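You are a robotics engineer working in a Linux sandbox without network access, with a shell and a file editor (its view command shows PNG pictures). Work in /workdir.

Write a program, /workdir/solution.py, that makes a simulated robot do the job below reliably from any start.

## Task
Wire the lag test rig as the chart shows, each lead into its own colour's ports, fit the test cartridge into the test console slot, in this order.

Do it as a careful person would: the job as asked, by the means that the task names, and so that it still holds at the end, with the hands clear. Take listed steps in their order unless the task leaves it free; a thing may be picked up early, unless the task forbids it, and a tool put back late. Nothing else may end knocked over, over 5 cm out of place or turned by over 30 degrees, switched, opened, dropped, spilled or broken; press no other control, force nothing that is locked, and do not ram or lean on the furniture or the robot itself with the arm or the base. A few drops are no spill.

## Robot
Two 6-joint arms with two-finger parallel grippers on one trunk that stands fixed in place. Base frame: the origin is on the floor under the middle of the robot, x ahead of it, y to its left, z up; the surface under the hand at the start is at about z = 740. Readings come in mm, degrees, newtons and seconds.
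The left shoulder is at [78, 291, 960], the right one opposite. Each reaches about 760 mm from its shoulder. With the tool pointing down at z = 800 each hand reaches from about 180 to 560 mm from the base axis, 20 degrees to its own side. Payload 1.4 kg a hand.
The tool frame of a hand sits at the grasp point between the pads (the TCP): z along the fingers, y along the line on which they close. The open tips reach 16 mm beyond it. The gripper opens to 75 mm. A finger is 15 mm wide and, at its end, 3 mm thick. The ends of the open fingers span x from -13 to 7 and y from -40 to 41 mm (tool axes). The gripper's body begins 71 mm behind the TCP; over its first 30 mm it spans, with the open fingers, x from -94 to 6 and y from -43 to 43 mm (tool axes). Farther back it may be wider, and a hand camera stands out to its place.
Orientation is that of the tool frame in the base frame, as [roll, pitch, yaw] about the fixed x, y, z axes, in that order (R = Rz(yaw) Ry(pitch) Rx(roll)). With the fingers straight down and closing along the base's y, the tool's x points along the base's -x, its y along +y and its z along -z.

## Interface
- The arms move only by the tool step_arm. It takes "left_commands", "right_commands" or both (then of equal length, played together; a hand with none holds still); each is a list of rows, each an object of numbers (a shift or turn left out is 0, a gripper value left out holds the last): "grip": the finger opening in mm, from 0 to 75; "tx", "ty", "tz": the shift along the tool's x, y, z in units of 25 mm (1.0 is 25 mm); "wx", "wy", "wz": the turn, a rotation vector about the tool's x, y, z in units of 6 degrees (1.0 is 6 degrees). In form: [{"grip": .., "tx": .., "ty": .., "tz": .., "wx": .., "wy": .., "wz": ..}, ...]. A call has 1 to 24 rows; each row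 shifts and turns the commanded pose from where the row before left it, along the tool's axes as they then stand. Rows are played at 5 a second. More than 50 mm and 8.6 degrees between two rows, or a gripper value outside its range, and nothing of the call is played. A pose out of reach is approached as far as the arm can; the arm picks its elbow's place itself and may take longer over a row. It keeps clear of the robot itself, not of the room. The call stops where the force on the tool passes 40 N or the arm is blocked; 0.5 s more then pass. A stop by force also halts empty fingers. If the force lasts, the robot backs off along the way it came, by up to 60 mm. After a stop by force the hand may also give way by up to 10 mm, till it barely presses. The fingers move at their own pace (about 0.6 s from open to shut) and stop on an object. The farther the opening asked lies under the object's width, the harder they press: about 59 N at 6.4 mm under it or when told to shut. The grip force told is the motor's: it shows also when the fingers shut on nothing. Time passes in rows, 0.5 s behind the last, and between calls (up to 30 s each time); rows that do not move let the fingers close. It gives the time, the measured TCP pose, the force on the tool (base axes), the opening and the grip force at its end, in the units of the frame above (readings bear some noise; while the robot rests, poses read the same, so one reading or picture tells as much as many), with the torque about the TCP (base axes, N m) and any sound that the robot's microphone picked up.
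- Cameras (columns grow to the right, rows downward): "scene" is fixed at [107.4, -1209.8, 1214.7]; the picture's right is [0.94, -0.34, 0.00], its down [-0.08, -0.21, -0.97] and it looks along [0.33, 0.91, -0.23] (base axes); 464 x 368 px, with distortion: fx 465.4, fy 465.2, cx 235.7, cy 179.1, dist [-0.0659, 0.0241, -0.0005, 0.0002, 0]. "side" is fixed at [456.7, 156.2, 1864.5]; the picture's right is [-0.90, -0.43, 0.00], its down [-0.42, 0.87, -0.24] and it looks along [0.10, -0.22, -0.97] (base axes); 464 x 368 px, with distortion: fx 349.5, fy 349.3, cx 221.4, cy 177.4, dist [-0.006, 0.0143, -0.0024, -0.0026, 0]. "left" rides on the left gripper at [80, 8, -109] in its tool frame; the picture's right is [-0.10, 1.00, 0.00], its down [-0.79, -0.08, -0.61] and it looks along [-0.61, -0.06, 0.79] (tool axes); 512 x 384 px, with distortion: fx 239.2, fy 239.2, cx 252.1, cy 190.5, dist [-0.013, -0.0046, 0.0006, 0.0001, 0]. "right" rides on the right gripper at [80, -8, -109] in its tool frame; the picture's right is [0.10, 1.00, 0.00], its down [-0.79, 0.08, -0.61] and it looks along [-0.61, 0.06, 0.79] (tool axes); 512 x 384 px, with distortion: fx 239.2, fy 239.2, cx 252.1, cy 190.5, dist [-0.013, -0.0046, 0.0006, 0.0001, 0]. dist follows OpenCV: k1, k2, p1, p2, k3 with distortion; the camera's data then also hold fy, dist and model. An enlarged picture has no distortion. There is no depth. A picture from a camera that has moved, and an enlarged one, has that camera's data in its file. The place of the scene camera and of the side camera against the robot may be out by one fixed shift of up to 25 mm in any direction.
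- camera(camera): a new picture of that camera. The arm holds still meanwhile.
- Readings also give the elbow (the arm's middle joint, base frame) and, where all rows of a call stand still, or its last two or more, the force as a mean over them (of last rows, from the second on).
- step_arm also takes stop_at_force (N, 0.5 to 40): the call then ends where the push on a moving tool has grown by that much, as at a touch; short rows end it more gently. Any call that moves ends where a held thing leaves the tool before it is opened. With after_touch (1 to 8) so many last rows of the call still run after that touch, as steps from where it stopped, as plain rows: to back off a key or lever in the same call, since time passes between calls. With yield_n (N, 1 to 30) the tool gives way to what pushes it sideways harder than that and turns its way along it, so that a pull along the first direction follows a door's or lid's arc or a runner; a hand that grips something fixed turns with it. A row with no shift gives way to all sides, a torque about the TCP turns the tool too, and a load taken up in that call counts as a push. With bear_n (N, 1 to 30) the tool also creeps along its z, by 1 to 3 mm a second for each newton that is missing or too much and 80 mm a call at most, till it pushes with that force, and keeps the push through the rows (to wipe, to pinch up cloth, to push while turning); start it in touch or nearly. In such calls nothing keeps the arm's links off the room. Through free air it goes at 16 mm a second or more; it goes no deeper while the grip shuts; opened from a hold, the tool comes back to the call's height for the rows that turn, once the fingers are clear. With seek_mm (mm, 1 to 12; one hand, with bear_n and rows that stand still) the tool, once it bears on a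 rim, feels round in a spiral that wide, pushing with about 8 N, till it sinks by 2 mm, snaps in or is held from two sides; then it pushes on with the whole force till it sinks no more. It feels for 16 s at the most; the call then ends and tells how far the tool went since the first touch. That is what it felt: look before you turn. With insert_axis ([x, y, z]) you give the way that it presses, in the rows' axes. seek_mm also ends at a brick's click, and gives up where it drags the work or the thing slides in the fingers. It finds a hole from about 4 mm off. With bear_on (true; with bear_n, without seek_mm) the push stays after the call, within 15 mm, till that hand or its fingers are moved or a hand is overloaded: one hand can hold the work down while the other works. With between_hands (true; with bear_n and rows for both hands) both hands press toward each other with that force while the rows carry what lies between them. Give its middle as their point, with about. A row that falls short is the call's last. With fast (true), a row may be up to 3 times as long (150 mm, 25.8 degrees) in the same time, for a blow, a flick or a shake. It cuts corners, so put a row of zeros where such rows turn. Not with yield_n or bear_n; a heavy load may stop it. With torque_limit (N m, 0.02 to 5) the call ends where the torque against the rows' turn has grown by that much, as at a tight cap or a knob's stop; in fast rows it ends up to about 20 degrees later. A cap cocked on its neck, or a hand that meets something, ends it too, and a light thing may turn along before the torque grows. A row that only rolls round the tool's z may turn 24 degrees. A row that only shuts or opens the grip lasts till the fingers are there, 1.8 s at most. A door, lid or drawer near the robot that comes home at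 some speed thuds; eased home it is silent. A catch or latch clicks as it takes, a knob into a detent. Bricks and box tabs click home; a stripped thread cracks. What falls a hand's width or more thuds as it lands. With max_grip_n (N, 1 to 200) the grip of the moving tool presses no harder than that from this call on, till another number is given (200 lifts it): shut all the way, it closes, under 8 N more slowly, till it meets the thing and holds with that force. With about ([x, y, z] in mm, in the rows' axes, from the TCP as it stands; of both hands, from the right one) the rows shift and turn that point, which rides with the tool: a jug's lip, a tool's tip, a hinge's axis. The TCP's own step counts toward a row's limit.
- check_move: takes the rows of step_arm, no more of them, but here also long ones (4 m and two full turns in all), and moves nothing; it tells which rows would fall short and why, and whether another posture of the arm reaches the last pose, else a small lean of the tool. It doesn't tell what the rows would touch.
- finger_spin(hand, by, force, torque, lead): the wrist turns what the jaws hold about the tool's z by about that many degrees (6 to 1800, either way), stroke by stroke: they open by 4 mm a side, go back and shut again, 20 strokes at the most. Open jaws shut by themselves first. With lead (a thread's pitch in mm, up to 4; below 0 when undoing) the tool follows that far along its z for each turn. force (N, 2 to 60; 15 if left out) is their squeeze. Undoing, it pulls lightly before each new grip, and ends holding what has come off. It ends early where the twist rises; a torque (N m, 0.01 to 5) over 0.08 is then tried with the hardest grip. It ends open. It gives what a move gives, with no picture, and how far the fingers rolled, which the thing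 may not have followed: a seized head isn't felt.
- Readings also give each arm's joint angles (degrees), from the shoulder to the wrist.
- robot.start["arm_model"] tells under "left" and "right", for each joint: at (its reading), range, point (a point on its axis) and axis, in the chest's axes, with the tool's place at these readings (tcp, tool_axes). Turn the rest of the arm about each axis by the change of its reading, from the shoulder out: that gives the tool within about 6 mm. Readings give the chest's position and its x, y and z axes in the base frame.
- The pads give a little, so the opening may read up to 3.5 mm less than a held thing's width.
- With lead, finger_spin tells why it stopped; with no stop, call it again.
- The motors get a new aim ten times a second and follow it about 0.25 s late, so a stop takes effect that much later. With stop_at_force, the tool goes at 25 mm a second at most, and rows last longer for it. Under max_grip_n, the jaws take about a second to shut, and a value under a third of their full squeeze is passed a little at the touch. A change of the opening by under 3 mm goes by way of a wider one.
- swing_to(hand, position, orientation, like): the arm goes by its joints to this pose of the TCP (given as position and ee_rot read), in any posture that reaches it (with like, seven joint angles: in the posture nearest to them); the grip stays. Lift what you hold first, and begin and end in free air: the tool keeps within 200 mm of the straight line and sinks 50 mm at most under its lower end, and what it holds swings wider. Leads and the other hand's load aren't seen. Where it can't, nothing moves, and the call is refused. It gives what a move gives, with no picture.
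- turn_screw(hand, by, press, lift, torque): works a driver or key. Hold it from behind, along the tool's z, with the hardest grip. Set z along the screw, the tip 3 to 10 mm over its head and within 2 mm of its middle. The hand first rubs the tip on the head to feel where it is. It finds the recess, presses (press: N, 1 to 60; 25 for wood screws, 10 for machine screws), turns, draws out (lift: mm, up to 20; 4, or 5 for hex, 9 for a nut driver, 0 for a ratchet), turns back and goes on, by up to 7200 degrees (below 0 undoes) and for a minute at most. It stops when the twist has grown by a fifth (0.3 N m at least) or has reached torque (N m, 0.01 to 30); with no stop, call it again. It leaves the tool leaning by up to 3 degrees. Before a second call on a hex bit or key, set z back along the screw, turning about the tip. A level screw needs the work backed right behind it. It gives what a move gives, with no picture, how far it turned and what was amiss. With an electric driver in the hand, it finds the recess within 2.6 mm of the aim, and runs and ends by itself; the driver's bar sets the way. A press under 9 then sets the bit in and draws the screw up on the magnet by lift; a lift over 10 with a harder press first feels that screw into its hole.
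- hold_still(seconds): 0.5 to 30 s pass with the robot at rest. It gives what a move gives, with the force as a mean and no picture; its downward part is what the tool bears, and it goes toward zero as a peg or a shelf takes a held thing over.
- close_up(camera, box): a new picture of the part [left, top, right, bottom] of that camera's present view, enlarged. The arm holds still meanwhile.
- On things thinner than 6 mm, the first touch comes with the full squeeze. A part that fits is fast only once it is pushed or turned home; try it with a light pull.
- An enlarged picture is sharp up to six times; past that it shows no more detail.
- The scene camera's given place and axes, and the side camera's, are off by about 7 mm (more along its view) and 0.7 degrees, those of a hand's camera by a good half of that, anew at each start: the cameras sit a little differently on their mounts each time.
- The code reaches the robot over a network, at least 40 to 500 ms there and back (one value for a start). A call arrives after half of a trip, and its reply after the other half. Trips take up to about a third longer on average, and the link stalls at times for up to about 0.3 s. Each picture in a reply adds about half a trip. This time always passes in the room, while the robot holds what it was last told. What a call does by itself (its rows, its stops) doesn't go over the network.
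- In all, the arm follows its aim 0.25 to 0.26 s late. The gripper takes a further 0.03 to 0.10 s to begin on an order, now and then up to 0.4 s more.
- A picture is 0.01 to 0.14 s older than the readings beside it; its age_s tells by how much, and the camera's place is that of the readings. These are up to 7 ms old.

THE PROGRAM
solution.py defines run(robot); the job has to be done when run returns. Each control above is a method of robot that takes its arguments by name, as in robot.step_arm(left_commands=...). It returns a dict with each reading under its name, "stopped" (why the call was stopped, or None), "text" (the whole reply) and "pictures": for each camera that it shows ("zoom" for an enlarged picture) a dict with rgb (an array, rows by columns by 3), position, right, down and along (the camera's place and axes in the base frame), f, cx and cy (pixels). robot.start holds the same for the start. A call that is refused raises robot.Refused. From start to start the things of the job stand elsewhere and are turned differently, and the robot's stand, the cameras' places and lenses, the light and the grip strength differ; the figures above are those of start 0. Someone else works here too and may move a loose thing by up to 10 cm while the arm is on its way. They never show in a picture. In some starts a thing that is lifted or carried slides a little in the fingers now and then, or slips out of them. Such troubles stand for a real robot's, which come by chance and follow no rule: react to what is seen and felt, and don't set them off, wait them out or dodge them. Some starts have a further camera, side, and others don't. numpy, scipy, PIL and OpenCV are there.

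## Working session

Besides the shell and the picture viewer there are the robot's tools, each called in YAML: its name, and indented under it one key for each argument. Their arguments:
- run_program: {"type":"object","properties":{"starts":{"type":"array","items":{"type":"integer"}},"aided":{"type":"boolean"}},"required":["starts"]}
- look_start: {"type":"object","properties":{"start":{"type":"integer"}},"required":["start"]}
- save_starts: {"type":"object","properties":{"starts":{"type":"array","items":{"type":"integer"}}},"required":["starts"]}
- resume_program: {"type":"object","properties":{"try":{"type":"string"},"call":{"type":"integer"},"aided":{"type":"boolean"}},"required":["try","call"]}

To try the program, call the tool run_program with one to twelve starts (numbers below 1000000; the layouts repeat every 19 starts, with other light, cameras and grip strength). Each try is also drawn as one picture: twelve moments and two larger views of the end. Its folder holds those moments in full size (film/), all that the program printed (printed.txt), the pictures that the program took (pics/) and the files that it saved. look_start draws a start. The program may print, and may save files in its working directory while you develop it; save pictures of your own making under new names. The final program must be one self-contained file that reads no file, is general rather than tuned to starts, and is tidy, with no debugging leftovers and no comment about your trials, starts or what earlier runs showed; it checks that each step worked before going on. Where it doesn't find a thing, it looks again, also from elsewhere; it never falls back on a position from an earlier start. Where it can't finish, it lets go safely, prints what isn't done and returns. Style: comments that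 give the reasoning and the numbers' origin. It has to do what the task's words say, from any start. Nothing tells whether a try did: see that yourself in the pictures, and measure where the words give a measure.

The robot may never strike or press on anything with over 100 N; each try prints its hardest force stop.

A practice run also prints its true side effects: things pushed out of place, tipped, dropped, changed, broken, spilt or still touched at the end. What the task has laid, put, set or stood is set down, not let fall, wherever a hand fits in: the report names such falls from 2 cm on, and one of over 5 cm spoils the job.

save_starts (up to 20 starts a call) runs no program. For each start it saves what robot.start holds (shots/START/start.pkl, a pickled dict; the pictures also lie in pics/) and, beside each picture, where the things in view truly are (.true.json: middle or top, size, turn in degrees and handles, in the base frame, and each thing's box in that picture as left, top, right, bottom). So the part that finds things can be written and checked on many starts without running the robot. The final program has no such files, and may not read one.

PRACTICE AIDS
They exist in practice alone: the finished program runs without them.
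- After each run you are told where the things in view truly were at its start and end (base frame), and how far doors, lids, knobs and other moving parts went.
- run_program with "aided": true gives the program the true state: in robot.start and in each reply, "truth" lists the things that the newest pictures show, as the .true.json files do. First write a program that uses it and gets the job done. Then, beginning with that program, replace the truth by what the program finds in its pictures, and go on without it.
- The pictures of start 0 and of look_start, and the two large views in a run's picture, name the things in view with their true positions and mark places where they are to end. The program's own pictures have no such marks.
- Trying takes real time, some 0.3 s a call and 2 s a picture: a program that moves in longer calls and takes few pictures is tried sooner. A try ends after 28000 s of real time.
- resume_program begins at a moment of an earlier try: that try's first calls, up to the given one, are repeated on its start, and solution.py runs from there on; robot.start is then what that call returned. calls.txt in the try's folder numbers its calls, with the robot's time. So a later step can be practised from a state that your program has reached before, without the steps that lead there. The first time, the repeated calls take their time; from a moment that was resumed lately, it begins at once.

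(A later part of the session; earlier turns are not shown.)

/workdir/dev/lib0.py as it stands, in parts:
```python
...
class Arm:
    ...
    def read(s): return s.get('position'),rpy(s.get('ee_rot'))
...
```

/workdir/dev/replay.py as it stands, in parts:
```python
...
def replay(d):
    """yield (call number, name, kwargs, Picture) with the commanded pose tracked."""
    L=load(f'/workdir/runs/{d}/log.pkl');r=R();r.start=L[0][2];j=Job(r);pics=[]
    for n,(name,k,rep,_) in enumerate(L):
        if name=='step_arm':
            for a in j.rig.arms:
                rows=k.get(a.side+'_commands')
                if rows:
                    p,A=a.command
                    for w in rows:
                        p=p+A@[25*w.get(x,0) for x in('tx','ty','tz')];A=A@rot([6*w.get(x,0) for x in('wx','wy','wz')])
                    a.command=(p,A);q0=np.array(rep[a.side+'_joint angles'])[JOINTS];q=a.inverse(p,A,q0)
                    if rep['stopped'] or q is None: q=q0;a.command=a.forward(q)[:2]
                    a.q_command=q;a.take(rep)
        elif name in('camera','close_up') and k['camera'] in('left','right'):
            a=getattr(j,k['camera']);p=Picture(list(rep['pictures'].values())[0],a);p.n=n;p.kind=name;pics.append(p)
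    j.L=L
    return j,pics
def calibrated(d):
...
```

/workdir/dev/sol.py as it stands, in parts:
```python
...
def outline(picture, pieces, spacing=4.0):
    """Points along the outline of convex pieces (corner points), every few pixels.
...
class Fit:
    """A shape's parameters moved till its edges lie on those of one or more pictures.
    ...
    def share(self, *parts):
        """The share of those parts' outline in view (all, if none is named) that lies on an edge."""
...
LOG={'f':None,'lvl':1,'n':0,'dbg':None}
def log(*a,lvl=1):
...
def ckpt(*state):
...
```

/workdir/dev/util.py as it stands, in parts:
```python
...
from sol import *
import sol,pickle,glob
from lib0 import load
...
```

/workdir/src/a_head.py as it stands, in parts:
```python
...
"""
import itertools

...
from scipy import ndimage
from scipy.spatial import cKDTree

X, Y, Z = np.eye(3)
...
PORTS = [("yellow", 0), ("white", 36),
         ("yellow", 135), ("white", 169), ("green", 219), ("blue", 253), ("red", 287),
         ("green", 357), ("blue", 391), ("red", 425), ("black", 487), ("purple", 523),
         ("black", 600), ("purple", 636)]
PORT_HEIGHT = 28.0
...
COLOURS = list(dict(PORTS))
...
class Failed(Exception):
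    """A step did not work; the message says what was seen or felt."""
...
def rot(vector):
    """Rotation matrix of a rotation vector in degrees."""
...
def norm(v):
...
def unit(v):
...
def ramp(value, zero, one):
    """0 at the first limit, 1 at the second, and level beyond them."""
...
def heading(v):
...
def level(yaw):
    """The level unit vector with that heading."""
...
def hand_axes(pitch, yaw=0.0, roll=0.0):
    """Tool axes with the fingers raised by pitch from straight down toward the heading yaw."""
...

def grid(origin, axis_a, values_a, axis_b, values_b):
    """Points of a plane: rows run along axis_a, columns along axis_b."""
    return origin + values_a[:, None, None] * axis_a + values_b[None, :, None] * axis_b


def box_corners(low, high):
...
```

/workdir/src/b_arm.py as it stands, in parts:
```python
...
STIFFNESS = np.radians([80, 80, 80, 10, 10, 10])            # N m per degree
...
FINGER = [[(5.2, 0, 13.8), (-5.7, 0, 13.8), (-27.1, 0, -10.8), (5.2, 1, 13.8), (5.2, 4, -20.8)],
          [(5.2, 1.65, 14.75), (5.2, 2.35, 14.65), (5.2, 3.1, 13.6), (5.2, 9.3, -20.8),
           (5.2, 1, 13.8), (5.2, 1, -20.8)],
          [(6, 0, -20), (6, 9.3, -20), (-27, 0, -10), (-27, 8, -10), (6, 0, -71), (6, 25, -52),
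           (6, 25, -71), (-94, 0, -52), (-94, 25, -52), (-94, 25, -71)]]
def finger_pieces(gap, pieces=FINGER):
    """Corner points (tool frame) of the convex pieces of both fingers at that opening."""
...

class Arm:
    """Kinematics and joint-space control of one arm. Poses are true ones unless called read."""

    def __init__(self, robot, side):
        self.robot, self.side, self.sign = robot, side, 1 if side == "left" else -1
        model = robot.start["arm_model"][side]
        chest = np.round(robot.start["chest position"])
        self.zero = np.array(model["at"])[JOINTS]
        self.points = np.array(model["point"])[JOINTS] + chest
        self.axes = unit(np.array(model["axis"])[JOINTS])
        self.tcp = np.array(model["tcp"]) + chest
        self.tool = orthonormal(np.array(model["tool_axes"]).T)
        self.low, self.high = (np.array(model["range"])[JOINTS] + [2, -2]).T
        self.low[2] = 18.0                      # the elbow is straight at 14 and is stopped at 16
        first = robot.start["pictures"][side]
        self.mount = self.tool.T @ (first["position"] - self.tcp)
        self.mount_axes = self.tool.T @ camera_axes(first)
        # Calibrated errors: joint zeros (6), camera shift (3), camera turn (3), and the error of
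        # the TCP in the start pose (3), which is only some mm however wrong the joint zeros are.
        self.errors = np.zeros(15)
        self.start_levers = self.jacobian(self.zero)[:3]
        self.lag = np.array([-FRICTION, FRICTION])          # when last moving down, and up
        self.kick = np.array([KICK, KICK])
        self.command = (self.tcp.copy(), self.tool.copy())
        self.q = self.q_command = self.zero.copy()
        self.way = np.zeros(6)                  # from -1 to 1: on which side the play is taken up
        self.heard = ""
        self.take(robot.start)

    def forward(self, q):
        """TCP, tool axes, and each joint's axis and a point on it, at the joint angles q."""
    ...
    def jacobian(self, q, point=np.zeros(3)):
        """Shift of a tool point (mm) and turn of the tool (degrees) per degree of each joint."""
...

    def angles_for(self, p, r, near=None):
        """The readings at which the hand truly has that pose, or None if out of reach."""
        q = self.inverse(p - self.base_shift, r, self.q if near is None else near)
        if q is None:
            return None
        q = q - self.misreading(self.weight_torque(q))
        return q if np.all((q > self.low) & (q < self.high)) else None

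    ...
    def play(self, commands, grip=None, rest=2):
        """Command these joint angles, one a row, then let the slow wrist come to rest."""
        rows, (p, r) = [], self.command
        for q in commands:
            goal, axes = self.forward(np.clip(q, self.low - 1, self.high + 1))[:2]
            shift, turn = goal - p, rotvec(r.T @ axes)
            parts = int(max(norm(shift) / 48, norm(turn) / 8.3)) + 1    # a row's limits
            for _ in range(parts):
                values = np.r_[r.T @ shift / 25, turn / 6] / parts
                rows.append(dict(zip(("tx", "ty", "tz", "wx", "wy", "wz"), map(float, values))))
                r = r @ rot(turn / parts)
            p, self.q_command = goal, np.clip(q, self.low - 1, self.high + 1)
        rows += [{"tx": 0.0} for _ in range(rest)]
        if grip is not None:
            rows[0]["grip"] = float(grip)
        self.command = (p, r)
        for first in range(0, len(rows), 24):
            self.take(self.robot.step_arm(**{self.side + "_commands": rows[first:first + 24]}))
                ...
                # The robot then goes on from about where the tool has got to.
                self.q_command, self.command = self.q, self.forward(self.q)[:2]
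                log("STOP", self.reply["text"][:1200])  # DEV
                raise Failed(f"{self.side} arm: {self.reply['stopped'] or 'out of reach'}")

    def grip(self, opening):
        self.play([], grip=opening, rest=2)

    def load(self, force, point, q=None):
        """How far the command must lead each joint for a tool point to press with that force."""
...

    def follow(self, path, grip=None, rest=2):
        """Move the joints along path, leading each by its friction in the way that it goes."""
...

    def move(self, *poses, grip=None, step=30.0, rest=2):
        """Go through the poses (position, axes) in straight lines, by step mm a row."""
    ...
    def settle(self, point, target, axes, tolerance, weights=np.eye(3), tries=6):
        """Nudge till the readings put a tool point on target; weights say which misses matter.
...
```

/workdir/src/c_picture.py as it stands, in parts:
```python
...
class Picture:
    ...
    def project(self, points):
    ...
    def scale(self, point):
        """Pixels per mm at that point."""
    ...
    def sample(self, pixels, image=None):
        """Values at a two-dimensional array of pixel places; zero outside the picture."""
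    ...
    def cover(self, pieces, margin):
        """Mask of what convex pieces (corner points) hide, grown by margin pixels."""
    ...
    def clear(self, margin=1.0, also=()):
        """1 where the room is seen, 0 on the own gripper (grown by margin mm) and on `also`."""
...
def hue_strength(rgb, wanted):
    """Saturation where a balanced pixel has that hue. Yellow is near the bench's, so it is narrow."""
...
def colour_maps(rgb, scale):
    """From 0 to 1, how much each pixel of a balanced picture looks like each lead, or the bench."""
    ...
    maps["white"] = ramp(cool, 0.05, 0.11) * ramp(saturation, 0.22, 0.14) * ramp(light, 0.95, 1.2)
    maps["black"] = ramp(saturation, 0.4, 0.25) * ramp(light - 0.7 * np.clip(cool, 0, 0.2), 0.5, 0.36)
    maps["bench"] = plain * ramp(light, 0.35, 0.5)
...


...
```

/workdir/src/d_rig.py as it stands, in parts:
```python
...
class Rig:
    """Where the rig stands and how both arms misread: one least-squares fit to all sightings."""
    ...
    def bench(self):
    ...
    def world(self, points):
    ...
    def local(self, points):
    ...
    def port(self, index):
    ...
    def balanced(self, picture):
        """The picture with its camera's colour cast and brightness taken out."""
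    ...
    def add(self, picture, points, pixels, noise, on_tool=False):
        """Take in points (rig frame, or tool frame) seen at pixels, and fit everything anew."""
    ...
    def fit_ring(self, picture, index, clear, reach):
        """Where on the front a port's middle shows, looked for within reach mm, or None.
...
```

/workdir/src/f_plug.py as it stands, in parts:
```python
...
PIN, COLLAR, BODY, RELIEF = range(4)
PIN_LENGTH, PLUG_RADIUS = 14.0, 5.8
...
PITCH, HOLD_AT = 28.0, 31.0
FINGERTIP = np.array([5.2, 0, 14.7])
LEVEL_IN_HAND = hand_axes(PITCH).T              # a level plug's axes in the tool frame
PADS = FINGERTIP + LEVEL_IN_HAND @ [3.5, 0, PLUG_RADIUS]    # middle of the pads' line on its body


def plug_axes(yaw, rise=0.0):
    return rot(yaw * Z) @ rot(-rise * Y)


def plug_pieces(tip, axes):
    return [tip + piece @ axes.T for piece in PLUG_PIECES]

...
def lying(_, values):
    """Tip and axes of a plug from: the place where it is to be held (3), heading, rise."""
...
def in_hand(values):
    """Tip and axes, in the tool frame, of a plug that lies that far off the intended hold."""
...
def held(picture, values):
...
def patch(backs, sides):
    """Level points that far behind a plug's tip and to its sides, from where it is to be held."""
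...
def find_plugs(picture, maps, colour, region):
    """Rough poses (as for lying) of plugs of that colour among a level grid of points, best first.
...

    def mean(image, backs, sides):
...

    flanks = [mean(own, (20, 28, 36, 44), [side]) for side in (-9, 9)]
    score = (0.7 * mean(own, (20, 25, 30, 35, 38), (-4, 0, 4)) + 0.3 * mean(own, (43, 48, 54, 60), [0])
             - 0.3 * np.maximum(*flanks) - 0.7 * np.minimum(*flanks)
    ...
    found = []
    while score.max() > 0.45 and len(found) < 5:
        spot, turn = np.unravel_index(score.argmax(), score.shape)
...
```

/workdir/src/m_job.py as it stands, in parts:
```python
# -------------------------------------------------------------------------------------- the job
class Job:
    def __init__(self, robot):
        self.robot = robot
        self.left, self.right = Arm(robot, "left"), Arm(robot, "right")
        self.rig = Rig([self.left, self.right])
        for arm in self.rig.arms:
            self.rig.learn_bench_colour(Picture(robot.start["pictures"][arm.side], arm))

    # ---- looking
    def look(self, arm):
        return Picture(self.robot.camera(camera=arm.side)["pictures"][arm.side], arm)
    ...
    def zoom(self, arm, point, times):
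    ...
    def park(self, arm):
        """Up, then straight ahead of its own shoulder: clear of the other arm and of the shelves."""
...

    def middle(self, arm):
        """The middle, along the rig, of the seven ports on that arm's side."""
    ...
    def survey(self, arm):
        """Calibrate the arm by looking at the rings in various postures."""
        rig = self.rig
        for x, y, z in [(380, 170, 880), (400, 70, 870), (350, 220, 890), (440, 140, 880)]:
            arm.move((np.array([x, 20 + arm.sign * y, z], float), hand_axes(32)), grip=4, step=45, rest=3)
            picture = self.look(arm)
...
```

View /workdir/tmp/a.png

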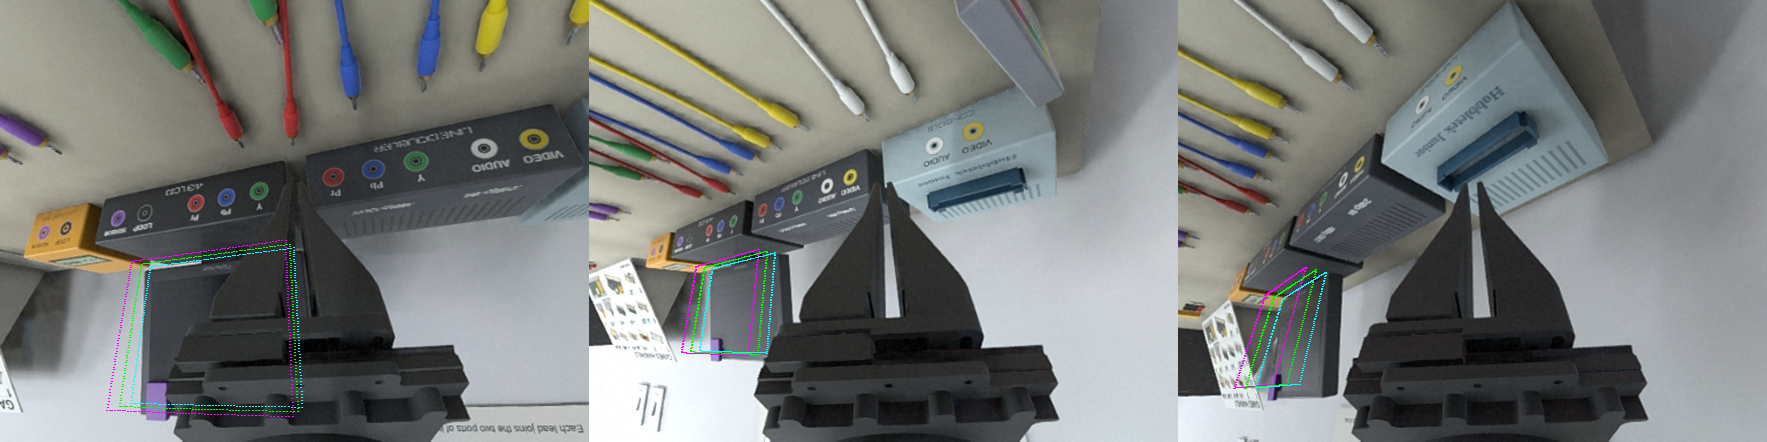

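```bash
cd /workdir; python3 - <<'EOF'
s=open('src/a_head.py').read()
s=s.replace("from scipy.spatial import cKDTree","from scipy.spatial import ConvexHull")
s=s.replace('''def grid(origin''','''def putting(point, target, axes):
    """The hand's pose, with these axes, that puts a point of the tool frame on target."""
    return target - axes @ point, axes


def grid(origin''')
open('src/a_head.py','w').write(s)
s=open('dev/util.py').read().replace("import sol,","from scipy.spatial import cKDTree\nimport sol,");open('dev/util.py','w').write(s)

s=open('src/c_picture.py').read()
s=s.replace("ramp(light - 0.7 * np.clip(cool, 0, 0.2), 0.5, 0.36)","ramp(light - np.clip(cool, 0, 0.2), 0.4, 0.28)")
open('src/c_picture.py','w').write(s)

s=open('src/b_arm.py').read()
s=s.replace('''class Arm:
''','''def hand_clearance(points, gap):
    """How far each point (tool frame) lies outside the fingers, the gripper and its camera."""
    solids = finger_pieces(gap, [FINGER[0] + FINGER[1] + [(-27.1, 6, -10.8), (-5.7, 3, 13.8)], FINGER[2]])
    solids += [box_corners((-94, -48, -101), (6, 48, -68)), box_corners((-90, -40, -190), (35, 40, -101)),
               box_corners((64, -24, -125), (96, 24, -93))]
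    planes = [ConvexHull(solid).equations for solid in solids]
    return np.min([(points @ faces[:, :3].T + faces[:, 3]).max(1) for faces in planes], 0)


class Arm:
''')
s=s.replace('''    def angles_for(self''','''    def where(self, point):
        p, r = self.pose()
        return p + r @ point

    def reaches(self, p, r):
        return self.angles_for(p, r, np.array([0, 30, 95, 40, 90, 0.0])) is not None

    def angles_for(self''')
s=s.replace('''                self.q_command, self.command = self.q, self.forward(self.q)[:2]
''','''                self.q_command, self.command = self.q, self.forward(self.q)[:2]
                self.in_step = False
''')
s=s.replace('''        self.heard = ""
''','''        self.heard, self.in_step = "", True
''')
s=s.replace('''    def grip(self, opening):''','''    def get_in_step(self):
        """After a stop, find the commanded pose again: going to and fro, friction cancels out."""
        step, lags = np.where(self.q - self.low > self.high - self.q, -1.0, 1.0), []
        step[1] = -1.0                          # the shoulder goes up first
        start = self.q_command
        for sizes in ((2, 4, 5), (3, 1, 0)):
            self.play([start + size * step for size in sizes], rest=3)
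            lags.append(self.q_command - self.q)
        self.q_command = start - np.mean(lags, 0) + self.lag.mean(0)
        log("resync", self.q_command - start)  # DEV
        self.command, self.in_step = self.forward(self.q_command)[:2], True

    def grip(self, opening):''')
a=s.index("    def load(self");b=s.index("    def follow(")
s=s[:a]+'''    def pressing(self, point, force, ahead=0.0, eagerness=0.7):
        """The command under which a tool point presses with that force and is about to follow it.

        The wrist is eight times softer than the arm, so a command straight ahead would press askew.
        """
        levers = self.jacobian(self.q, point)
        rates = np.linalg.solve(levers.T @ levers + 0.01 * np.eye(6), levers[:3].T @ unit(force))
        friction = np.where(rates > 0, self.lag[1], self.lag[0]) * ramp(abs(rates), 0, 0.02)
        load = np.degrees(levers[:3].T @ force) / 1000 / STIFFNESS
        return self.q + ahead * rates + eagerness * friction * [1, 1, 1, 0, 0, 0] + load

    def ease_to(self, command, then=(), rest=1):
        """Change the command by at most 2.5 degrees a row, so that the force changes gently."""
        count = int(abs(command - self.q_command).max() / 2.5) + 2
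        self.play(list(np.linspace(self.q_command, command, count)[1:]) + list(then), rest=rest)

'''+s[b:]
open('src/b_arm.py','w').write(s)

s=open('src/f_plug.py').read()
s=s.replace("0.7 * mean(own, (20, 25, 30, 35, 38), (-4, 0, 4))","0.7 * mean(own, (20, 25, 30, 35, 38), (-4.5, -3, 3, 4.5))")
s=s.replace("while score.max() > 0.45 and len(found) < 5:","while score.max() > 0.55 and len(found) < 4:")
s=s.replace('''FINGERTIP = np.array([5.2, 0, 14.7])
LEVEL_IN_HAND = hand_axes(PITCH).T              # a level plug's axes in the tool frame
PADS = FINGERTIP + LEVEL_IN_HAND @ [3.5, 0, PLUG_RADIUS]    # middle of the pads' line on its body
''','''FINGERTIP = np.array([5.2, 0, 14.7])
LEVEL_IN_HAND = hand_axes(PITCH).T              # a level plug's axes in the tool frame


def pads(pitch):
    """The middle of the pads' line on a plug's body, when the fingertips touch the bench."""
    return FINGERTIP + hand_axes(pitch).T @ [3.5, 0, PLUG_RADIUS]


PADS = pads(PITCH)
''')
open('src/f_plug.py','w').write(s)
EOF
cat > src/g_cartridge.py <<'EOF'
# ------------------------------------------------------------------------ the cartridge and slot
# The cartridge's frame: origin in the middle of its foot, x along it, z up. Both faces bear a
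# label with a row of colour bars, whose hues are listed from left to right.
LENGTH, THICKNESS, HEIGHT = 85.5, 16.0, 66.5
BALL = unit(np.array([v for v in itertools.product((-1.0, 0, 1), repeat=3) if any(v)]))
HALF = np.array([LENGTH, THICKNESS, HEIGHT]) / 2
CASE = (box_corners(1.5 - HALF, HALF - 1.5)[:, None] + 1.5 * BALL).reshape(-1, 3) + HALF * Z
LABEL = [box_corners((-35.4, -8, 30.5), (35.4, -8.01, 60.9)), box_corners((-23.1, -8, 44.8), (32, -8.01, 58.1))]
BAR_HUES = (54, 180, 125, 305, 0, 232)
BARS = np.array([(-18.5 + 9.18 * k, -8, 51.5) for k in range(6)])
# The slot, in the rig's frame: a collar of four walls, the long ones cut lower but for their ends.
# It leaves the cartridge half a millimetre on each side.
SLOT_AT, SLOT_FLOOR, SLOT_RIM = np.array([54.0, -18, 53]), 3.0, 16.1
COLLAR_WALLS = [box_corners(*corners) * [end, side, 1] for end in (-1, 1) for side in (-1, 1)
                for corners in ([(0, 8.3, 0), (43.6, 12.3, 13.1)], [(35.2, 8.3, 0), (43.6, 12.3, SLOT_RIM)],
                                [(43.6, 0, 0), (47.6, 8.3, SLOT_RIM)])]


def standing(_, values):
    """Origin and axes from position (3) and heading."""
    return values[:3], rot(values[3] * Z)


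def cartridge_outline(picture, origin, axes):
    """The case's outline (part 0), and that of the label if it is turned to the camera (part 1)."""
    side = unit(picture.eye - origin) @ axes[:, 1]
    pieces = [CASE] + [piece * [-np.sign(side), -np.sign(side), 1] for piece in LABEL if abs(side) > 0.2]
    points, normals, _ = zip(*(outline(picture, [origin + piece @ axes.T]) for piece in pieces))
    parts = np.arange(sum(map(len, points))) >= len(points[0])
    return np.vstack(points), np.vstack(normals), parts


def slot_outline(picture, origin, axes):
    return outline(picture, [origin + wall @ axes.T for wall in COLLAR_WALLS])


def find_label(picture, rgb, bench):
    """Position and heading of a cartridge standing on the bench, told by its bars; or None."""
    bars = [ramp(hue_strength(rgb, hue), 0.2, 0.35) * picture.clear(2) for hue in BAR_HUES]
    region = grid(picture.eye * [1, 1, 0] + (bench + BARS[0, 2]) * Z, X, np.arange(-400.0, 400, 1.5),
                  Y, np.arange(-400.0, 400, 1.5))
    magenta = picture.sample(picture.project(region), bars[3])          # nothing else has this hue
    spots = region[magenta > max(0.4, np.sort(magenta, None)[-2000] - 1e-3)][:9000]
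    if not len(spots):
        return None
    yaws = np.arange(-180.0, 180, 3)
    turns = np.array([rot(yaw * Z) for yaw in yaws])
    score = sum(picture.sample(picture.project(spots[:, None] + turns @ (at + shift - BARS[3])), bar)
                for at, bar in zip(BARS, bars) for shift in box_corners((-3, 0, -4), (3, 0, 4))[[0, 1, 4, 5]]) / 24
    spot, turn = np.unravel_index(score.argmax(), score.shape)
    log("  label", score.max(), lvl=2)  # DEV
    return np.r_[spots[spot] - turns[turn] @ BARS[3], yaws[turn]] if score.max() > 0.55 else None


EOF
python3 - <<'EOF'
s=open('/workdir/src/m_job.py').read()
s=s.replace('''# -------------------------------------------------------------------------------------- the job
class Job:
    def __init__''','''# ------------------------------------------------------------------ getting about at the bench
class Workplace:
    """Both arms, what is known of the things on the bench, and safe ways to move and look."""

    def __init__''')
s=s.replace('''        self.rig = Rig([self.left, self.right])
''','''        self.rig = Rig([self.left, self.right])
        self.wired = set()                      # ports whose plug is home
        self.cartridge = None                   # position and heading, where it last stood
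        self.working = self.left                # the one arm that is not parked
''')
s=s.replace("    # ---- looking\n","")
s=s.replace('''    def middle(self, arm):''','''    def use(self, arm):
        if self.working is not arm:
            self.park(self.working)
            self.working = arm

    def travel(self, arm, *poses, grip=None, rest=2):
        """To the poses by way of a height at which the fingertips pass over cartridge and casings."""
        self.use(arm)
        over = [(np.r_[p[:2], self.rig.bench + 105], r) for p, r in (arm.pose(), poses[0])
                if p[2] < self.rig.bench + 100]
        arm.move(*over, *poses, grip=grip, step=35, rest=rest)

    def room(self, p, r, gap):
        """The hand's distance, in that pose, from the rig, the wired plugs and the cartridge."""
        rig = self.rig
        along = rig.local(p)[1] + np.arange(-140.0, 140, 2)
        screen = grid(58 * X, Y, np.arange(-560.0, -320, 20), Z, np.arange(70.0, 241, 10))
        things = [(rig.world(grid(0 * X, Y, along[(along > -680) & (along < 46)], Z, np.array([2, 28, 54.0]))), 0),
                  (rig.world(screen), 0)]
        things += [(rig.port(index) - np.arange(4.0, 42, 2)[:, None] * rig.axes[:, 0], 5) for index in self.wired]
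        if self.cartridge is not None:
            origin, axes = standing(None, self.cartridge)
            things.append((grid(origin, axes[:, 0], np.linspace(-37, 37, 12), Z, np.linspace(8, 58, 8)), 12))
        points = [points.reshape(-1, 3) for points, _ in things]
        radii = np.repeat([radius for _, radius in things], list(map(len, points)))
        return (hand_clearance((np.vstack(points) - p) @ r, gap) - radii).min()

    def face(self, arm, point, distance, yaw=0.0, tilt=18):
        """Bring the camera that far from a point, as steeply over it as the reach allows.

        The point is kept 17 degrees off the fingers' line, in the part of the view they leave free.
        """
        for tilt in range(tilt, 65, 4):
            axes = hand_axes(tilt - 17, yaw)
            pose = putting(arm.mount + distance * rot(-17 * Y) @ Z, point, axes)
            if arm.reaches(*pose) and self.room(*pose, 44) > 10:
                return self.travel(arm, pose, rest=3)
        raise Failed(f"the {arm.side} camera cannot get over {np.round(point)}")

    def nearer(self, point):
        """The arm on that side; about the middle, the one that is at work anyway."""
        return self.left if point[1] + 30 * self.working.sign > 0 else self.right

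    def middle(self, arm):''')
s=s.replace('''        rig = self.rig
        for x, y, z in [(380''','''        rig = self.rig
        self.use(arm)
        for x, y, z in [(380''')
s=s.rstrip()+'''

    def spot_cartridge(self, picture):
        """Note where the cartridge stands, if the picture shows its label."""
        rough = find_label(picture, self.rig.balanced(picture), self.rig.bench)
        if rough is None:
            return False
        fit = Fit([(picture, picture.clear(2))], standing, cartridge_outline, rough, [4, 4, 0.5, 6], 4)
        log("cartridge", self.rig.local(fit.values[:3]), fit.values[3], fit.share(0), fit.share(1))  # DEV
        if fit.share() > 0.5:
            self.cartridge = fit.values
        return fit.share() > 0.5

    def find_cartridge(self):
        """It belongs before the console; failing that, look from other sides and farther round."""
        for x, y, yaw in [(-150, 20, 70), (-150, 20, 0), (-150, 0, -50), (-260, 0, 45), (-150, -120, -60)]:
            point = self.rig.world([x, y, 45])
            self.face(self.left, point, 270, yaw, 30)
            if self.spot_cartridge(self.zoom(self.left, point, 1.7)):
                return True
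        return False


'''
open('/workdir/src/m_job.py','w').write(s)
EOF
cat > src/n_wire.py <<'EOF'
# --------------------------------------------------------------------------------------- wiring
CARRY = 44.0                # height of a carried plug's axis: 4 mm over the wired ones, no higher
WIGGLE, NOD = np.array([0, 0, 0, 0, 2.5, 0]), np.array([0, 0.8, 0, 0, 0, 0])     # about friction's size
LIGHT_TOUCH = np.array([0, 0, 0, -2.2, 0, 0])   # the wrist's pitch alone then presses with 1 N
Grasp = collections.namedtuple("Grasp", "cost arm point target axes opening direct")


def ports_of(colour):
    return [index for index, port in enumerate(PORTS) if port[0] == colour]


class View:
    """A picture of the bench with its pixels sorted by lead."""

    def __init__(self, picture, rig):
        self.picture = picture
        self.maps = colour_maps(rig.balanced(picture), picture.focal[0] / 250)
        casings = rig.world(box_corners((-1, -690, 0), (120, 50, 56)))
        self.clear = picture.clear(2) * (1 - picture.cover([casings], 0))

    def others(self, colour):
        return np.max([self.maps[other] for other in COLOURS if other != colour], 0) * self.clear

    def along(self, image, plug, backs, sides):
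        """The image's values on a grid about a lying plug: rows from tip to tail, columns across."""
        points = plug[:3] + patch(backs, sides) @ rot(plug[3] * Z).T
        return self.picture.sample(self.picture.project(points.reshape(len(backs), len(sides), 3)), image)


class Wiring:
    def __init__(self, place):
        self.place, self.rig = place, place.rig
        self.loose = {colour: [] for colour in COLOURS}     # where the loose plugs were last seen
        self.covers = collections.Counter()                 # (upper, lower): a loose lead on another

    # ---- finding
    def plugs_in(self, view, colour):
        """The loose plugs of that colour in a view, surest first."""
        picture, found = view.picture, []
        middle = self.rig.local(picture.eye)[1]
        region = self.rig.world(grid(middle * Y + PLUG_RADIUS * Z, X, np.arange(-340, -5, 1.5),
                                     Y, np.arange(-260, 260, 1.5)))
        for score, rough in find_plugs(picture, view.maps, colour, region):
            fit = Fit([(picture, picture.clear(1))], lying, plug_outline, rough, [4, 4, 1.5, 6, 3], 3)
            seen_at = picture.project(fit.values[:3])
            homes = [self.rig.port(i) - (HOLD_AT - PIN_LENGTH) * self.rig.axes[:, 0]
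                     for i in self.place.wired & set(ports_of(colour))]
            is_wired = any(norm(picture.project(home) - seen_at) < 9 * picture.scale(home) for home in homes)
            log("  plug", colour, self.rig.local(fit.values[:3]), fit.values[3], score, fit.share(), is_wired, lvl=2)  # DEV
            # Plugs score 1.6 and more; bends of a cable, shadows and the cartridge 1.3 at most.
            if score + fit.share() > 1.45 and not is_wired:
                found.append((score + fit.share(), fit.values))
        return [values for _, values in sorted(found, key=lambda item: -item[0])][:len(self.open_ports(colour))]

    def open_ports(self, colour):
        return [index for index in ports_of(colour) if index not in self.place.wired]

    def take_stock(self, arm):
        """Note the plugs in that arm's half of the bench, and the leads that lie on or by them."""
        for y in (110, -90):
            point = self.rig.world([-125, self.place.middle(arm) + arm.sign * y, 0])
            self.place.face(arm, point, 320)
            view = View(self.place.zoom(arm, point, 2), self.rig)
            for colour in COLOURS:
                for plug in self.plugs_in(view, colour):
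                    if all(norm(plug[:2] - known[:2]) > 10 for known in self.loose[colour]):
                        self.loose[colour].append(plug)
                        for other in set(COLOURS) - {colour}:
                            near = view.along(view.maps[other], plug, range(0, 42, 2), range(-14, 15))
                            self.covers[other, colour] += 10 * near.mean()

    def order(self):
        """The order of leads in which the fewest plugs have to be picked from under a cable."""
        def hinders(first, later):
            """What it costs to wire `first` before `later`. A wired lead is a U, 185 mm deep."""
            left, right = (-PORTS[index][1] for index in ports_of(first))
            turn = np.linspace(0, np.pi, 90)
            loop = np.c_[-30 - 155 * np.sin(turn) ** 0.7, (left + right) / 2 + (left - right) / 2 * np.cos(turn)]
            places = [self.rig.local(plug[:3])[:2] for plug in self.loose[later]]
            return self.covers[later, first] + sum(
                (1 + ramp(at[0], -110, -50)) / (1 + (norm(loop - at).min() / 20) ** 3) for at in places)

        cost = {pair: hinders(*pair) for pair in itertools.permutations(COLOURS, 2)}
        return min(itertools.permutations(COLOURS),
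                   key=lambda order: sum(map(cost.get, itertools.combinations(order, 2))))

    def locate(self, colour):
        """Look for the lead's loose plugs: where they were, at its ports, then ever farther off."""
        before_ports = self.rig.world([-110, -np.mean([PORTS[i][1] for i in ports_of(colour)]), PLUG_RADIUS])
        points = [np.mean(self.loose[colour], 0)[:3]] if self.loose[colour] else []
        points += [before_ports + [x, y, 0] for x, y in [(20, 0), (20, 90), (20, -90), (-120, 0), (-60, 200), (-60, -200)]]
        for point in points:
            arm = self.place.nearer(point)
            self.place.face(arm, point, 270)
            view = View(self.place.zoom(arm, point, 2), self.rig)
            plugs = self.plugs_in(view, colour)
            if plugs:
                self.loose[colour] = plugs
                return view
        raise Failed(f"no loose {colour} plug is to be seen")

    # ---- choosing
    def home_pose(self, index, hold, depth=PIN_LENGTH):
        tip, axes = in_hand(hold)
        return putting(tip, self.rig.port(index) + depth * self.rig.axes[:, 0], self.rig.axes @ axes.T)

    def serves(self, arm, index, hold=np.zeros(5)):
        """Whether the arm reaches the port with 25 mm to spare, which it needs for pressing."""
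        return arm.reaches(*self.home_pose(index, hold, PIN_LENGTH + 25))

    def best_grasp(self, view, colour, plug, index):
        """The grasp that keeps best clear of other leads. Only a direct one allows plugging in;
        the others, at the tail or the cable or with the hand turned, serve to lay the plug anew."""
        body = view.picture.cover(plug_pieces(*lying(None, plug)), 1.5 * view.picture.scale(plug[:3]))
        backs, sides = np.arange(10, 80), np.arange(-24, 25)
        clutter = np.maximum(view.along(view.others(colour) * (1 - body), plug, backs, sides),
                             view.along(view.maps[colour] * (1 - body), plug, backs, sides) * (abs(sides) > 7))
        options = []
        for arm, back, (opening, shift) in itertools.product(
                self.rig.arms, (31, 34, 29, 25, 38, 46, 58, 68),
                [(20, 0), (17, 0), (20, 2), (20, -2), (26, 5), (26, -5), (28, 0)]):
            beside = clutter[abs(backs - back - 1) <= 6].max(0)
            outward = abs(sides - shift) - opening / 2
            cost = (0.25 * beside @ ramp(abs(outward - 1.5), 3.5, 1) + 0.12 * beside[outward < 0].sum()
                    + 0.01 * abs(back - HOLD_AT) + 0.03 * abs(opening - 20) + 0.04 * abs(shift)
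                    + 0.1 * (arm is not self.place.nearer(self.rig.port(index))))
            options += [(cost + extra, arm, back, opening, shift, pitch, turn) for pitch, turn, extra in
                        [(PITCH, 0, 0), (10, 0, 0.1), (40, 0, 0.2), (PITCH, 180, 0.3), (5, 180, 0.3)]]
        able = {arm: self.serves(arm, index) for arm in self.rig.arms}
        grasps = []
        for cost, arm, back, opening, shift, pitch, turn in options:
            direct = able[arm] and (pitch, turn) == (PITCH, 0) and 29 <= back <= 34
            target = plug[:3] + rot(plug[3] * Z) @ [HOLD_AT - back, shift, self.rig.bench + PLUG_RADIUS - plug[2]]
            grasps.append(Grasp(cost + 0.9 * (not direct), arm, pads(pitch), target,
                                hand_axes(pitch, plug[3] + turn), opening, direct))
        best, reached = None, {}
        for grasp in sorted(grasps, key=lambda grasp: grasp.cost):
            if best and best.cost <= grasp.cost:
                break
            pose = putting(grasp.point, grasp.target, grasp.axes)
            key = (grasp.arm, grasp.axes.tobytes())
            if key not in reached:
                reached[key] = grasp.arm.reaches(pose[0] + 6 * X - 3 * Z, pose[1])
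            if reached[key]:
                grasp = grasp._replace(cost=grasp.cost + 0.6 * max(0, 3 - self.place.room(*pose, grasp.opening)))
                best = grasp if not best or grasp.cost < best.cost else best
        return best

    def choose(self, view, colour):
        """Which plug goes next, into which port, and by which grasp."""
        plugs, ports = self.loose[colour], self.open_ports(colour)
        if len(plugs) == 2:
            # The left one of the pair goes left, so that the lead is not twisted.
            left = rot(90 * Z) @ (level(plugs[0][3]) + level(plugs[1][3]) + 0.5 * X)
            plugs = sorted(plugs, key=lambda plug: -plug[:3] @ left)
        else:
            ports = sorted(ports, key=lambda index: norm(self.rig.port(index) - plugs[0][:3]))
        choices = []
        for plug, index, other, side in zip(plugs, ports, plugs[::-1], (1, -1)):
            grasp = self.best_grasp(view, colour, plug, index)
            # The other plug should not end up under this one, nor be dragged far.
            way = self.rig.port(index) - plug[:3]
            crowding = ramp(side * (self.rig.port(index) - other[:3])[1], 60, -20) + norm(way) / 400
            if grasp:
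                choices.append((grasp.cost + 1.5 * crowding, plug, index, grasp))
        if not choices:
            raise Failed(f"neither hand gets at the {colour} plug")
        return min(choices, key=lambda choice: choice[0])[1:]

    # ---- picking up and laying down
    def pick(self, view, colour, plug, grasp):
        arm, point, target, axes = grasp.arm, grasp.point, grasp.target, grasp.axes
        self.place.travel(arm, putting(point, target + 20 * Z, axes), grip=grasp.opening, rest=3)
        # A last look from close by: is it still there, and how far to the side?
        picture = self.place.zoom(arm, plug[:3], 4)
        fit = Fit([(picture, picture.clear(1))], lying, plug_outline, plug, [3, 3, 2, 5, 4], 4)
        shift = (fit.values[:3] - plug[:3]) @ rot(plug[3] * Z)
        log("hover", shift, fit.values[3] - plug[3], fit.share())  # DEV
        if fit.share() < 0.4 or norm(shift) > 8:
            raise Failed(f"the {colour} plug no longer shows where it lay")
        target = target + shift[1] * level(plug[3] + 90)
        arm.settle(point, target + 18 * Z, axes, 1.2, np.diag([0.5, 1, 0.15]) @ rot(-plug[3] * Z), 4)
        arm.move(putting(point, target - Z, axes), step=5, rest=3)
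        log("down", (arm.where(point) - target) @ rot(plug[3] * Z))  # DEV
        arm.grip(0)
        log("closed", arm.gap)  # DEV
        if arm.gap < 0.8:
            raise Failed(f"the fingers shut beside the {colour} plug")
        # Draw it out backward from under any cable that crosses ahead of the fingers.
        backs = np.arange(-2, 30)
        crossed = view.along(view.others(colour), plug, backs, (-10, -8, 8, 10)).mean(1) > 0.2
        return (backs[crossed].max() + 8) * level(plug[3] + 180) if crossed.any() else np.zeros(3)

    def measure_hold(self, picture, hold, reach=3.0):
        """How the plug lies in the fingers; if it isn't as expected, it may have slid or turned."""
        picture.gap = 2 * PLUG_RADIUS           # the pads give, so the opening reads too small
        view = [(picture, picture.clear(0.4))]
        fit = Fit(view, held, plug_outline, hold, [4, 0.7, 3, 2, 8], reach)
        if fit.share() < 0.72:
            fit = max([fit] + [Fit(view, held, plug_outline, [x, 0, z, 0, rise], [4, 0.7, 3, 2, 8], 3)
                               for x in (-6, 0, 6) for z in (-3, 2) for rise in (-12, 0, 12)], key=Fit.share)
        log("hold", fit.values, fit.share(), fit.share(PIN))  # DEV
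        return fit.values if fit.share() > 0.55 else None

    def pin_picture(self, arm):
        return self.place.zoom(arm, arm.where(PADS + LEVEL_IN_HAND @ [14, 0, 0]), 6)

    def let_go(self, arm):
        arm.grip(22)
        p, r = arm.pose()
        arm.move((p + [-8, 0, 30], r), (p + [-20, 0, 70], r), step=20, rest=1)

    def lay_anew(self, view, colour, plug, index, grasp):
        """Put the held plug on a free spot, pointing at the rig, where it can be taken directly."""
        arm, rig = grasp.arm, self.rig
        taken = (1 - np.maximum(view.maps["bench"], view.maps[colour])) * view.clear
        free = ndimage.uniform_filter(view.clear - taken, 3)
        spots = []
        for x, y, yaw in itertools.product(range(-96, 50, 8), range(-120, 121, 6), (0, -20, 20, -40, 40)):
            spot = np.r_[plug[:2] + [x, y], rig.bench + PLUG_RADIUS, yaw]
            cost = 8 * (1 - view.along(free, spot, range(-4, 52, 4), range(-18, 19, 3)).mean())
            cost += sum(2 * ramp(norm(spot[:2] - other[:2]), 40, 20) for other in self.loose[colour] if other is not plug)
            cost += (np.hypot(x, y) + norm(spot[:3] - rig.port(index)) + 2 * abs(yaw)) / 300
            if rig.local(spot[:3])[0] < -70:
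                spots.append((cost, list(spot)))
        helpers = [helper for helper in rig.arms if self.serves(helper, index)]
        best = (np.inf, plug, putting(grasp.point, grasp.target, grasp.axes))
        for cost, spot in sorted(spots)[:400:2]:
            if cost >= best[0]:
                break
            spot = np.array(spot)
            turn = rot((spot[3] - plug[3]) * Z)
            pose = putting(grasp.point, spot[:3] + turn @ (grasp.target - plug[:3]) * [1, 1, 0], turn @ grasp.axes)
            later = putting(PADS, spot[:3] + 8 * X, hand_axes(PITCH, spot[3]))
            if self.place.room(*pose, 22) > 3 and arm.reaches(*pose):
                cost += 2 * (self.place.room(*later, 20) < 6) + 3 * (not any(h.reaches(*later) for h in helpers))
                best = min(best, (cost, spot, pose), key=lambda option: option[0])
        _, spot, (p, r) = best
        log("lay anew", rig.local(spot[:3]), spot[3], best[0])  # DEV
        arm.move((np.r_[p[:2], arm.pose()[0][2]], r), (p + Z, r), step=12)
        plug[:4] = spot[:4]
        self.let_go(arm)

    # ---- plugging in
    def depth(self, arm, index, hold):
        return (arm.where(in_hand(hold)[0]) - self.rig.port(index)) @ self.rig.axes[:, 0]

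    def aim(self, arm, index, hold):
        """From one picture: the hold, the tip's place from the hole's middle, and, supposing that
        the pin's round end rests on the front, how far off the hole it does."""
        picture, inward = self.pin_picture(arm), self.rig.axes[:, 0]
        seen = self.measure_hold(picture, hold, 1.5)
        if seen is None:
            raise Failed("the plug does not show between the fingers")
        # Against the port's rings the pin's end is uncertain, so only a real slide is taken over.
        hold = seen if norm(in_hand(seen)[0] - in_hand(hold)[0]) > 1.2 else hold
        tip, axes = held(picture, hold)
        hole = self.rig.fit_ring(picture, index, picture.clear(0.3, plug_pieces(tip, axes)), 3.5)
        log("  noring" if hole is None else "  ring ok", lvl=2)  # DEV
        hole = self.rig.port(index) if hole is None else hole
        ray = tip - 1.6 * axes[:, 0] - picture.eye
        resting = picture.eye + ray * ((hole - picture.eye) @ inward - 1.6) / (ray @ inward)
        return hold, tip - hole, resting + 1.6 * inward - hole

    def touch(self, arm, index, hold):
        """Line the pin up and swing it onto the hole by the wrist's pitch alone; returns the hold.

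        With all other joints stuck in their friction, this swing is exact and meets the front softly.
        """
        tip, inward = in_hand(hold)[0], self.rig.axes[:, 0]
        axes = self.home_pose(index, hold)[1]
        lever = -arm.jacobian(arm.q, tip)[:3, 3]
        swing = unit(lever)
        start = -0.1 * inward - 7 * swing - 0.3 * Z
        arm.move(putting(tip, self.rig.port(index) + start, axes), step=7, rest=3)
        hold, offset, _ = self.aim(arm, index, hold)
        tip = in_hand(hold)[0]
        hole = arm.where(tip) - offset
        arm.settle(tip, hole + start, arm.pose()[1], 0.8, np.eye(3) - 0.85 * np.outer(swing, swing), 5)
        angle = ((hole - arm.where(tip)) @ swing + 1) / norm(lever)
        step = LIGHT_TOUCH - angle * np.eye(6)[3]
        arm.play([arm.q + share * step for share in (0.5, 0.75, 1)], rest=1)
        return hold

    def push_home(self, arm, index, hold, forces):
        """Press harder and harder, shaking the joints out of their friction, till the port snaps."""
        tip, inward = in_hand(hold)[0], self.rig.axes[:, 0]
        for force in forces:
            command = arm.pressing(tip, force * inward, 3, 1)
            arm.ease_to(command, [command + NOD, command - np.roll(NOD, 1), command])
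            depth = self.depth(arm, index, hold)
            log("push", force, (arm.where(tip) - self.rig.port(index)) @ self.rig.axes, arm.heard)  # DEV
            if "snap" in arm.heard or depth < 2.5:
                break
        return "snap" in arm.heard

    def plug_in(self, arm, index, hold):
        inward = self.rig.axes[:, 0]
        p, r = arm.pose()
        before, axes = self.home_pose(index, hold, -25)
        over = before + (CARRY - PORT_HEIGHT) * Z
        clear_of_fronts = p - max(0, self.rig.local(p)[0] + 60) * inward
        arm.move((clear_of_fronts, r), (over, axes), step=20, rest=1)
        arm.heard = ""
        for _ in range(3):
            hold = self.touch(arm, index, hold)
            for _ in range(4):
                # The hole's chamfer takes the pin from 2 mm off; a sideways wiggle widens that.
                command = arm.pressing(in_hand(hold)[0], 4.5 * inward)
                arm.ease_to(command, [command + side * WIGGLE + nod * NOD for side in (1, -1) for nod in (0, 1)]
                            + [command])
                log("feel", (arm.where(in_hand(hold)[0]) - self.rig.port(index)) @ self.rig.axes)  # DEV
                if self.depth(arm, index, hold) > 1 and self.push_home(arm, index, hold, (8, 11, 13, 15, 17)):
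                    arm.ease_to(arm.q)
                    return self.let_go(arm)
                arm.ease_to(arm.q + LIGHT_TOUCH)
                hold, offset, miss = self.aim(arm, index, hold)
                log("MISS", offset @ self.rig.axes, miss @ self.rig.axes)  # DEV
                if offset @ inward > 4:
                    raise Failed("the plug is in its port but does not snap")
                if norm(miss) > 6:
                    break
                # Slide the pin along the front, by elbow and wrist, till it drops into the hole.
                step = np.zeros(6)
                step[2:5] = np.linalg.lstsq(arm.jacobian(arm.q, in_hand(hold)[0])[:3, 2:5], -miss, rcond=0.05)[0]
                step *= abs(step) > [9, 9, 0.2, 0, 0.1, 9]
                command = arm.q + LIGHT_TOUCH + np.sign(step) * [0, 0, 1.1, 0, 1.4, 0]
                arm.play([command + step / 2, command + step], rest=1)
            arm.ease_to(arm.q - LIGHT_TOUCH)
            arm.move(self.home_pose(index, hold, -22), step=10)
        raise Failed("the pin does not find its hole")

    def next_plug(self, colour):
        """Take one loose plug of that lead and plug it in, or lay it where that can be done."""
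        view = self.locate(colour)
        plug, index, grasp = self.choose(view, colour)
        arm = grasp.arm
        log("PLUG", colour, index, arm.side, self.rig.local(plug[:3]), plug[3], "cost", grasp.cost, grasp.direct, grasp.opening, (grasp.target - plug[:3]) @ rot(plug[3] * Z))  # DEV
        retreat = self.pick(view, colour, plug, grasp)
        p, r = arm.pose()
        lift = (CARRY - PLUG_RADIUS if grasp.direct else 8) * Z
        if not grasp.direct:                    # its front may lie under a wired plug: draw it out low
            retreat = retreat - max(0, self.rig.local(plug[:3] + retreat)[0] + 75) * X
        arm.move((p + 3 * Z, r), (p + retreat + 4 * Z, r), (p + retreat + lift, r), step=14)
        hold = self.measure_hold(self.pin_picture(arm), np.zeros(5)) if grasp.direct else None
        if hold is None or not self.serves(arm, index, hold) or self.place.room(*self.home_pose(index, hold), 12) < 0.5:
            return self.lay_anew(view, colour, plug, index, grasp)
        self.plug_in(arm, index, hold)
        self.place.wired.add(index)
        # The stiff cable takes the other plug part of the way along.
        self.loose[colour] = [other + 0.4 * np.r_[(self.rig.port(index) - plug[:3])[:2], 0, 0, 0]
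                              for other in self.loose[colour] if other is not plug]

    def recover(self):
        """After a mishap: set down what is held, unless it sticks in a port, and draw the hand up."""
        arm = self.place.working
        arm.ease_to(arm.q)
        p, r = arm.pose()
        at = self.rig.local(arm.where(PADS))
        if 0.8 < arm.gap < 15 and at[0] < 4 - HOLD_AT:
            p = p - max(0, at[0] + 80) * X
            arm.move((p, r), (p + (PLUG_RADIUS + 2 - at[2]) * Z, r), step=10)
        if at[2] < 80:
            self.let_go(arm)
        if not arm.in_step:
            arm.get_in_step()

    def wire(self, colour):
        for _ in range(8):
            if not self.open_ports(colour):
                return
            ckpt(self, colour)  # DEV
            try:
                self.next_plug(colour)
            except Failed as trouble:
                print(f"{colour} lead: {trouble}")
                log("FAILED", colour, trouble)  # DEV
                self.recover()


EOF
cat > src/z_run.py <<'EOF'
def run(robot):
    place = Workplace(robot)
    wiring = Wiring(place)
    for arm in (place.right, place.left):
        place.survey(arm)
        wiring.take_stock(arm)
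    place.find_cartridge()
    order = wiring.order()
    log("ORDER", order, {c: len(v) for c, v in wiring.loose.items()})  # DEV
    for colour in order:
        wiring.wire(colour)
    for arm in (place.right, place.left):  # DEV
        wiring.take_stock(arm)  # DEV
    place.park(place.working)
    print("wired", len(place.wired))
EOF
sed -i 's/^import itertools/import collections\nimport itertools/' src/a_head.py; sed -i 's/j=Job(r)/j=Workplace(r)/' dev/replay.py; python3 build.py; cd dev; cat > t11.py <<'EOF'
from replay import *
import time
sol.LOG['lvl']=2
for d,ns in (('008_start1',(18,19,50)),('008_start15',(33,34,47))):
    j,pics=calibrated(d);w=Wiring(j)
    for p in pics:
        if p.n in ns:
            t=time.time();print(p.n,j.spot_cartridge(p),time.time()-t);v=View(p,j.rig);sol.LOG['lvl']=1
            for c in COLOURS:
                w.loose[c]=w.plugs_in(v,c)
                if w.loose[c]:
                    t=time.time();plug,i,g=w.choose(v,c);print(c,len(w.loose[c]),i,g.arm.side,j.rig.local(plug[:3]),plug[3].round(),'cost',round(g.cost,2),g.direct,g.opening,(g.target-plug[:3])@rot(plug[3]*Z),round(time.time()-t,1))
    print([(int(w.serves(j.left,i)),int(w.serves(j.right,i))) for i in range(14)],j.room(*w.home_pose(3,np.zeros(5)),12),w.order())
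EOF
python3 t11.py
```

```text
[0]   label 0.36
18 False 0.0678713321685791
red 1 9 right [-194.94 -451.34    5.59] -21.0 cost 0.0 True 20 [0.   0.   0.21] 0.1
black 2 10 right [-202.83 -526.26    5.8 ] 2.0 cost 0.17 True 20 [0. 0. 0.] 0.1
purple 2 11 right [ -50.2  -546.04    5.68] -4.0 cost 0.0 True 20 [0.   0.   0.12] 0.1
19 False 0.04043173789978027
green 2 4 left [-144.51 -313.53    5.67] 6.0 cost 0.03 True 20 [-3.    0.    0.13] 0.1
blue 2 8 right [ -61.34 -303.62    5.71] 17.0 cost 0.0 True 20 [0.   0.   0.09] 0.1
red 2 6 left [-182.27 -409.91    5.69] -17.0 cost 0.0 True 20 [0.   0.   0.11] 0.1
black 2 12 right [-200.58 -572.26    5.77] 2.0 cost 0.0 True 20 [0.   0.   0.03] 0.1
purple 1 11 right [ -50.23 -546.03    5.68] -4.0 cost 0.0 True 20 [0.   0.   0.12] 0.1
[0] cartridge [-175.24    2.86   -0.14] 24.26 0.68 0.98
50 True 0.056775808334350586
white 2 3 left [-66.72   1.94   5.88] 20.0 cost 0.38 True 26 [ 0.   -5.   -0.08] 0.1
[(1, 0), (1, 0), (1, 0), (1, 0), (1, 0), (1, 0), (1, 0), (1, 1), (0, 1), (0, 1), (0, 1), (0, 1), (0, 1), (0, 1)] 5.175269669557959 ('white', 'yellow', 'green', 'blue', 'red', 'black', 'purple')
33 False 0.03293204307556152
yellow 2 0 left [ -91.91 -138.91    5.76] 7.0 cost 0.0 True 20 [0.   0.   0.04] 0.1
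white 1 1 left [-70.13 -79.06   5.67] -4.0 cost 0.02 True 20 [0.   0.   0.13] 0.1
green 2 7 left [-133.63 -355.83    5.64] 10.0 cost 0.77 True 20 [ 2.   -2.    0.16] 0.1
blue 2 8 left [ -79.93 -261.7     5.66] 2.0 cost 0.02 True 20 [0.   0.   0.14] 0.1
red 2 6 left [ -54.38 -307.38    5.82] -14.0 cost 0.03 True 20 [ 0.    0.   -0.02] 0.1
[0] cartridge [-93.03  39.97  -0.03] 16.55 0.72 0.99
34 True 0.04893231391906738
yellow 2 0 left [ -92.03 -138.82    5.76] 7.0 cost 0.0 True 20 [0.   0.   0.04] 0.1
white 2 3 left [-70.06 -79.03   5.64] -4.0 cost 0.03 True 20 [0.   0.   0.16] 0.1
blue 1 5 left [ -81.24 -215.76    5.69] 2.0 cost 0.05 True 20 [0.   0.   0.11] 0.1
[0] cartridge [-92.92  39.61  -0.  ] 16.36 0.74 1.0
47 True 0.051053762435913086
white 2 3 left [-70.78 -79.27   5.86] -4.0 cost 0.03 True 20 [ 0.    0.   -0.06] 0.1
[(1, 0), (1, 0), (1, 0), (1, 0), (1, 0), (1, 0), (1, 0), (1, 0), (1, 1), (0, 1), (0, 1), (0, 1), (0, 1), (0, 1)] 5.175269669557842 ('white', 'yellow', 'green', 'blue', 'red', 'black', 'purple')
```

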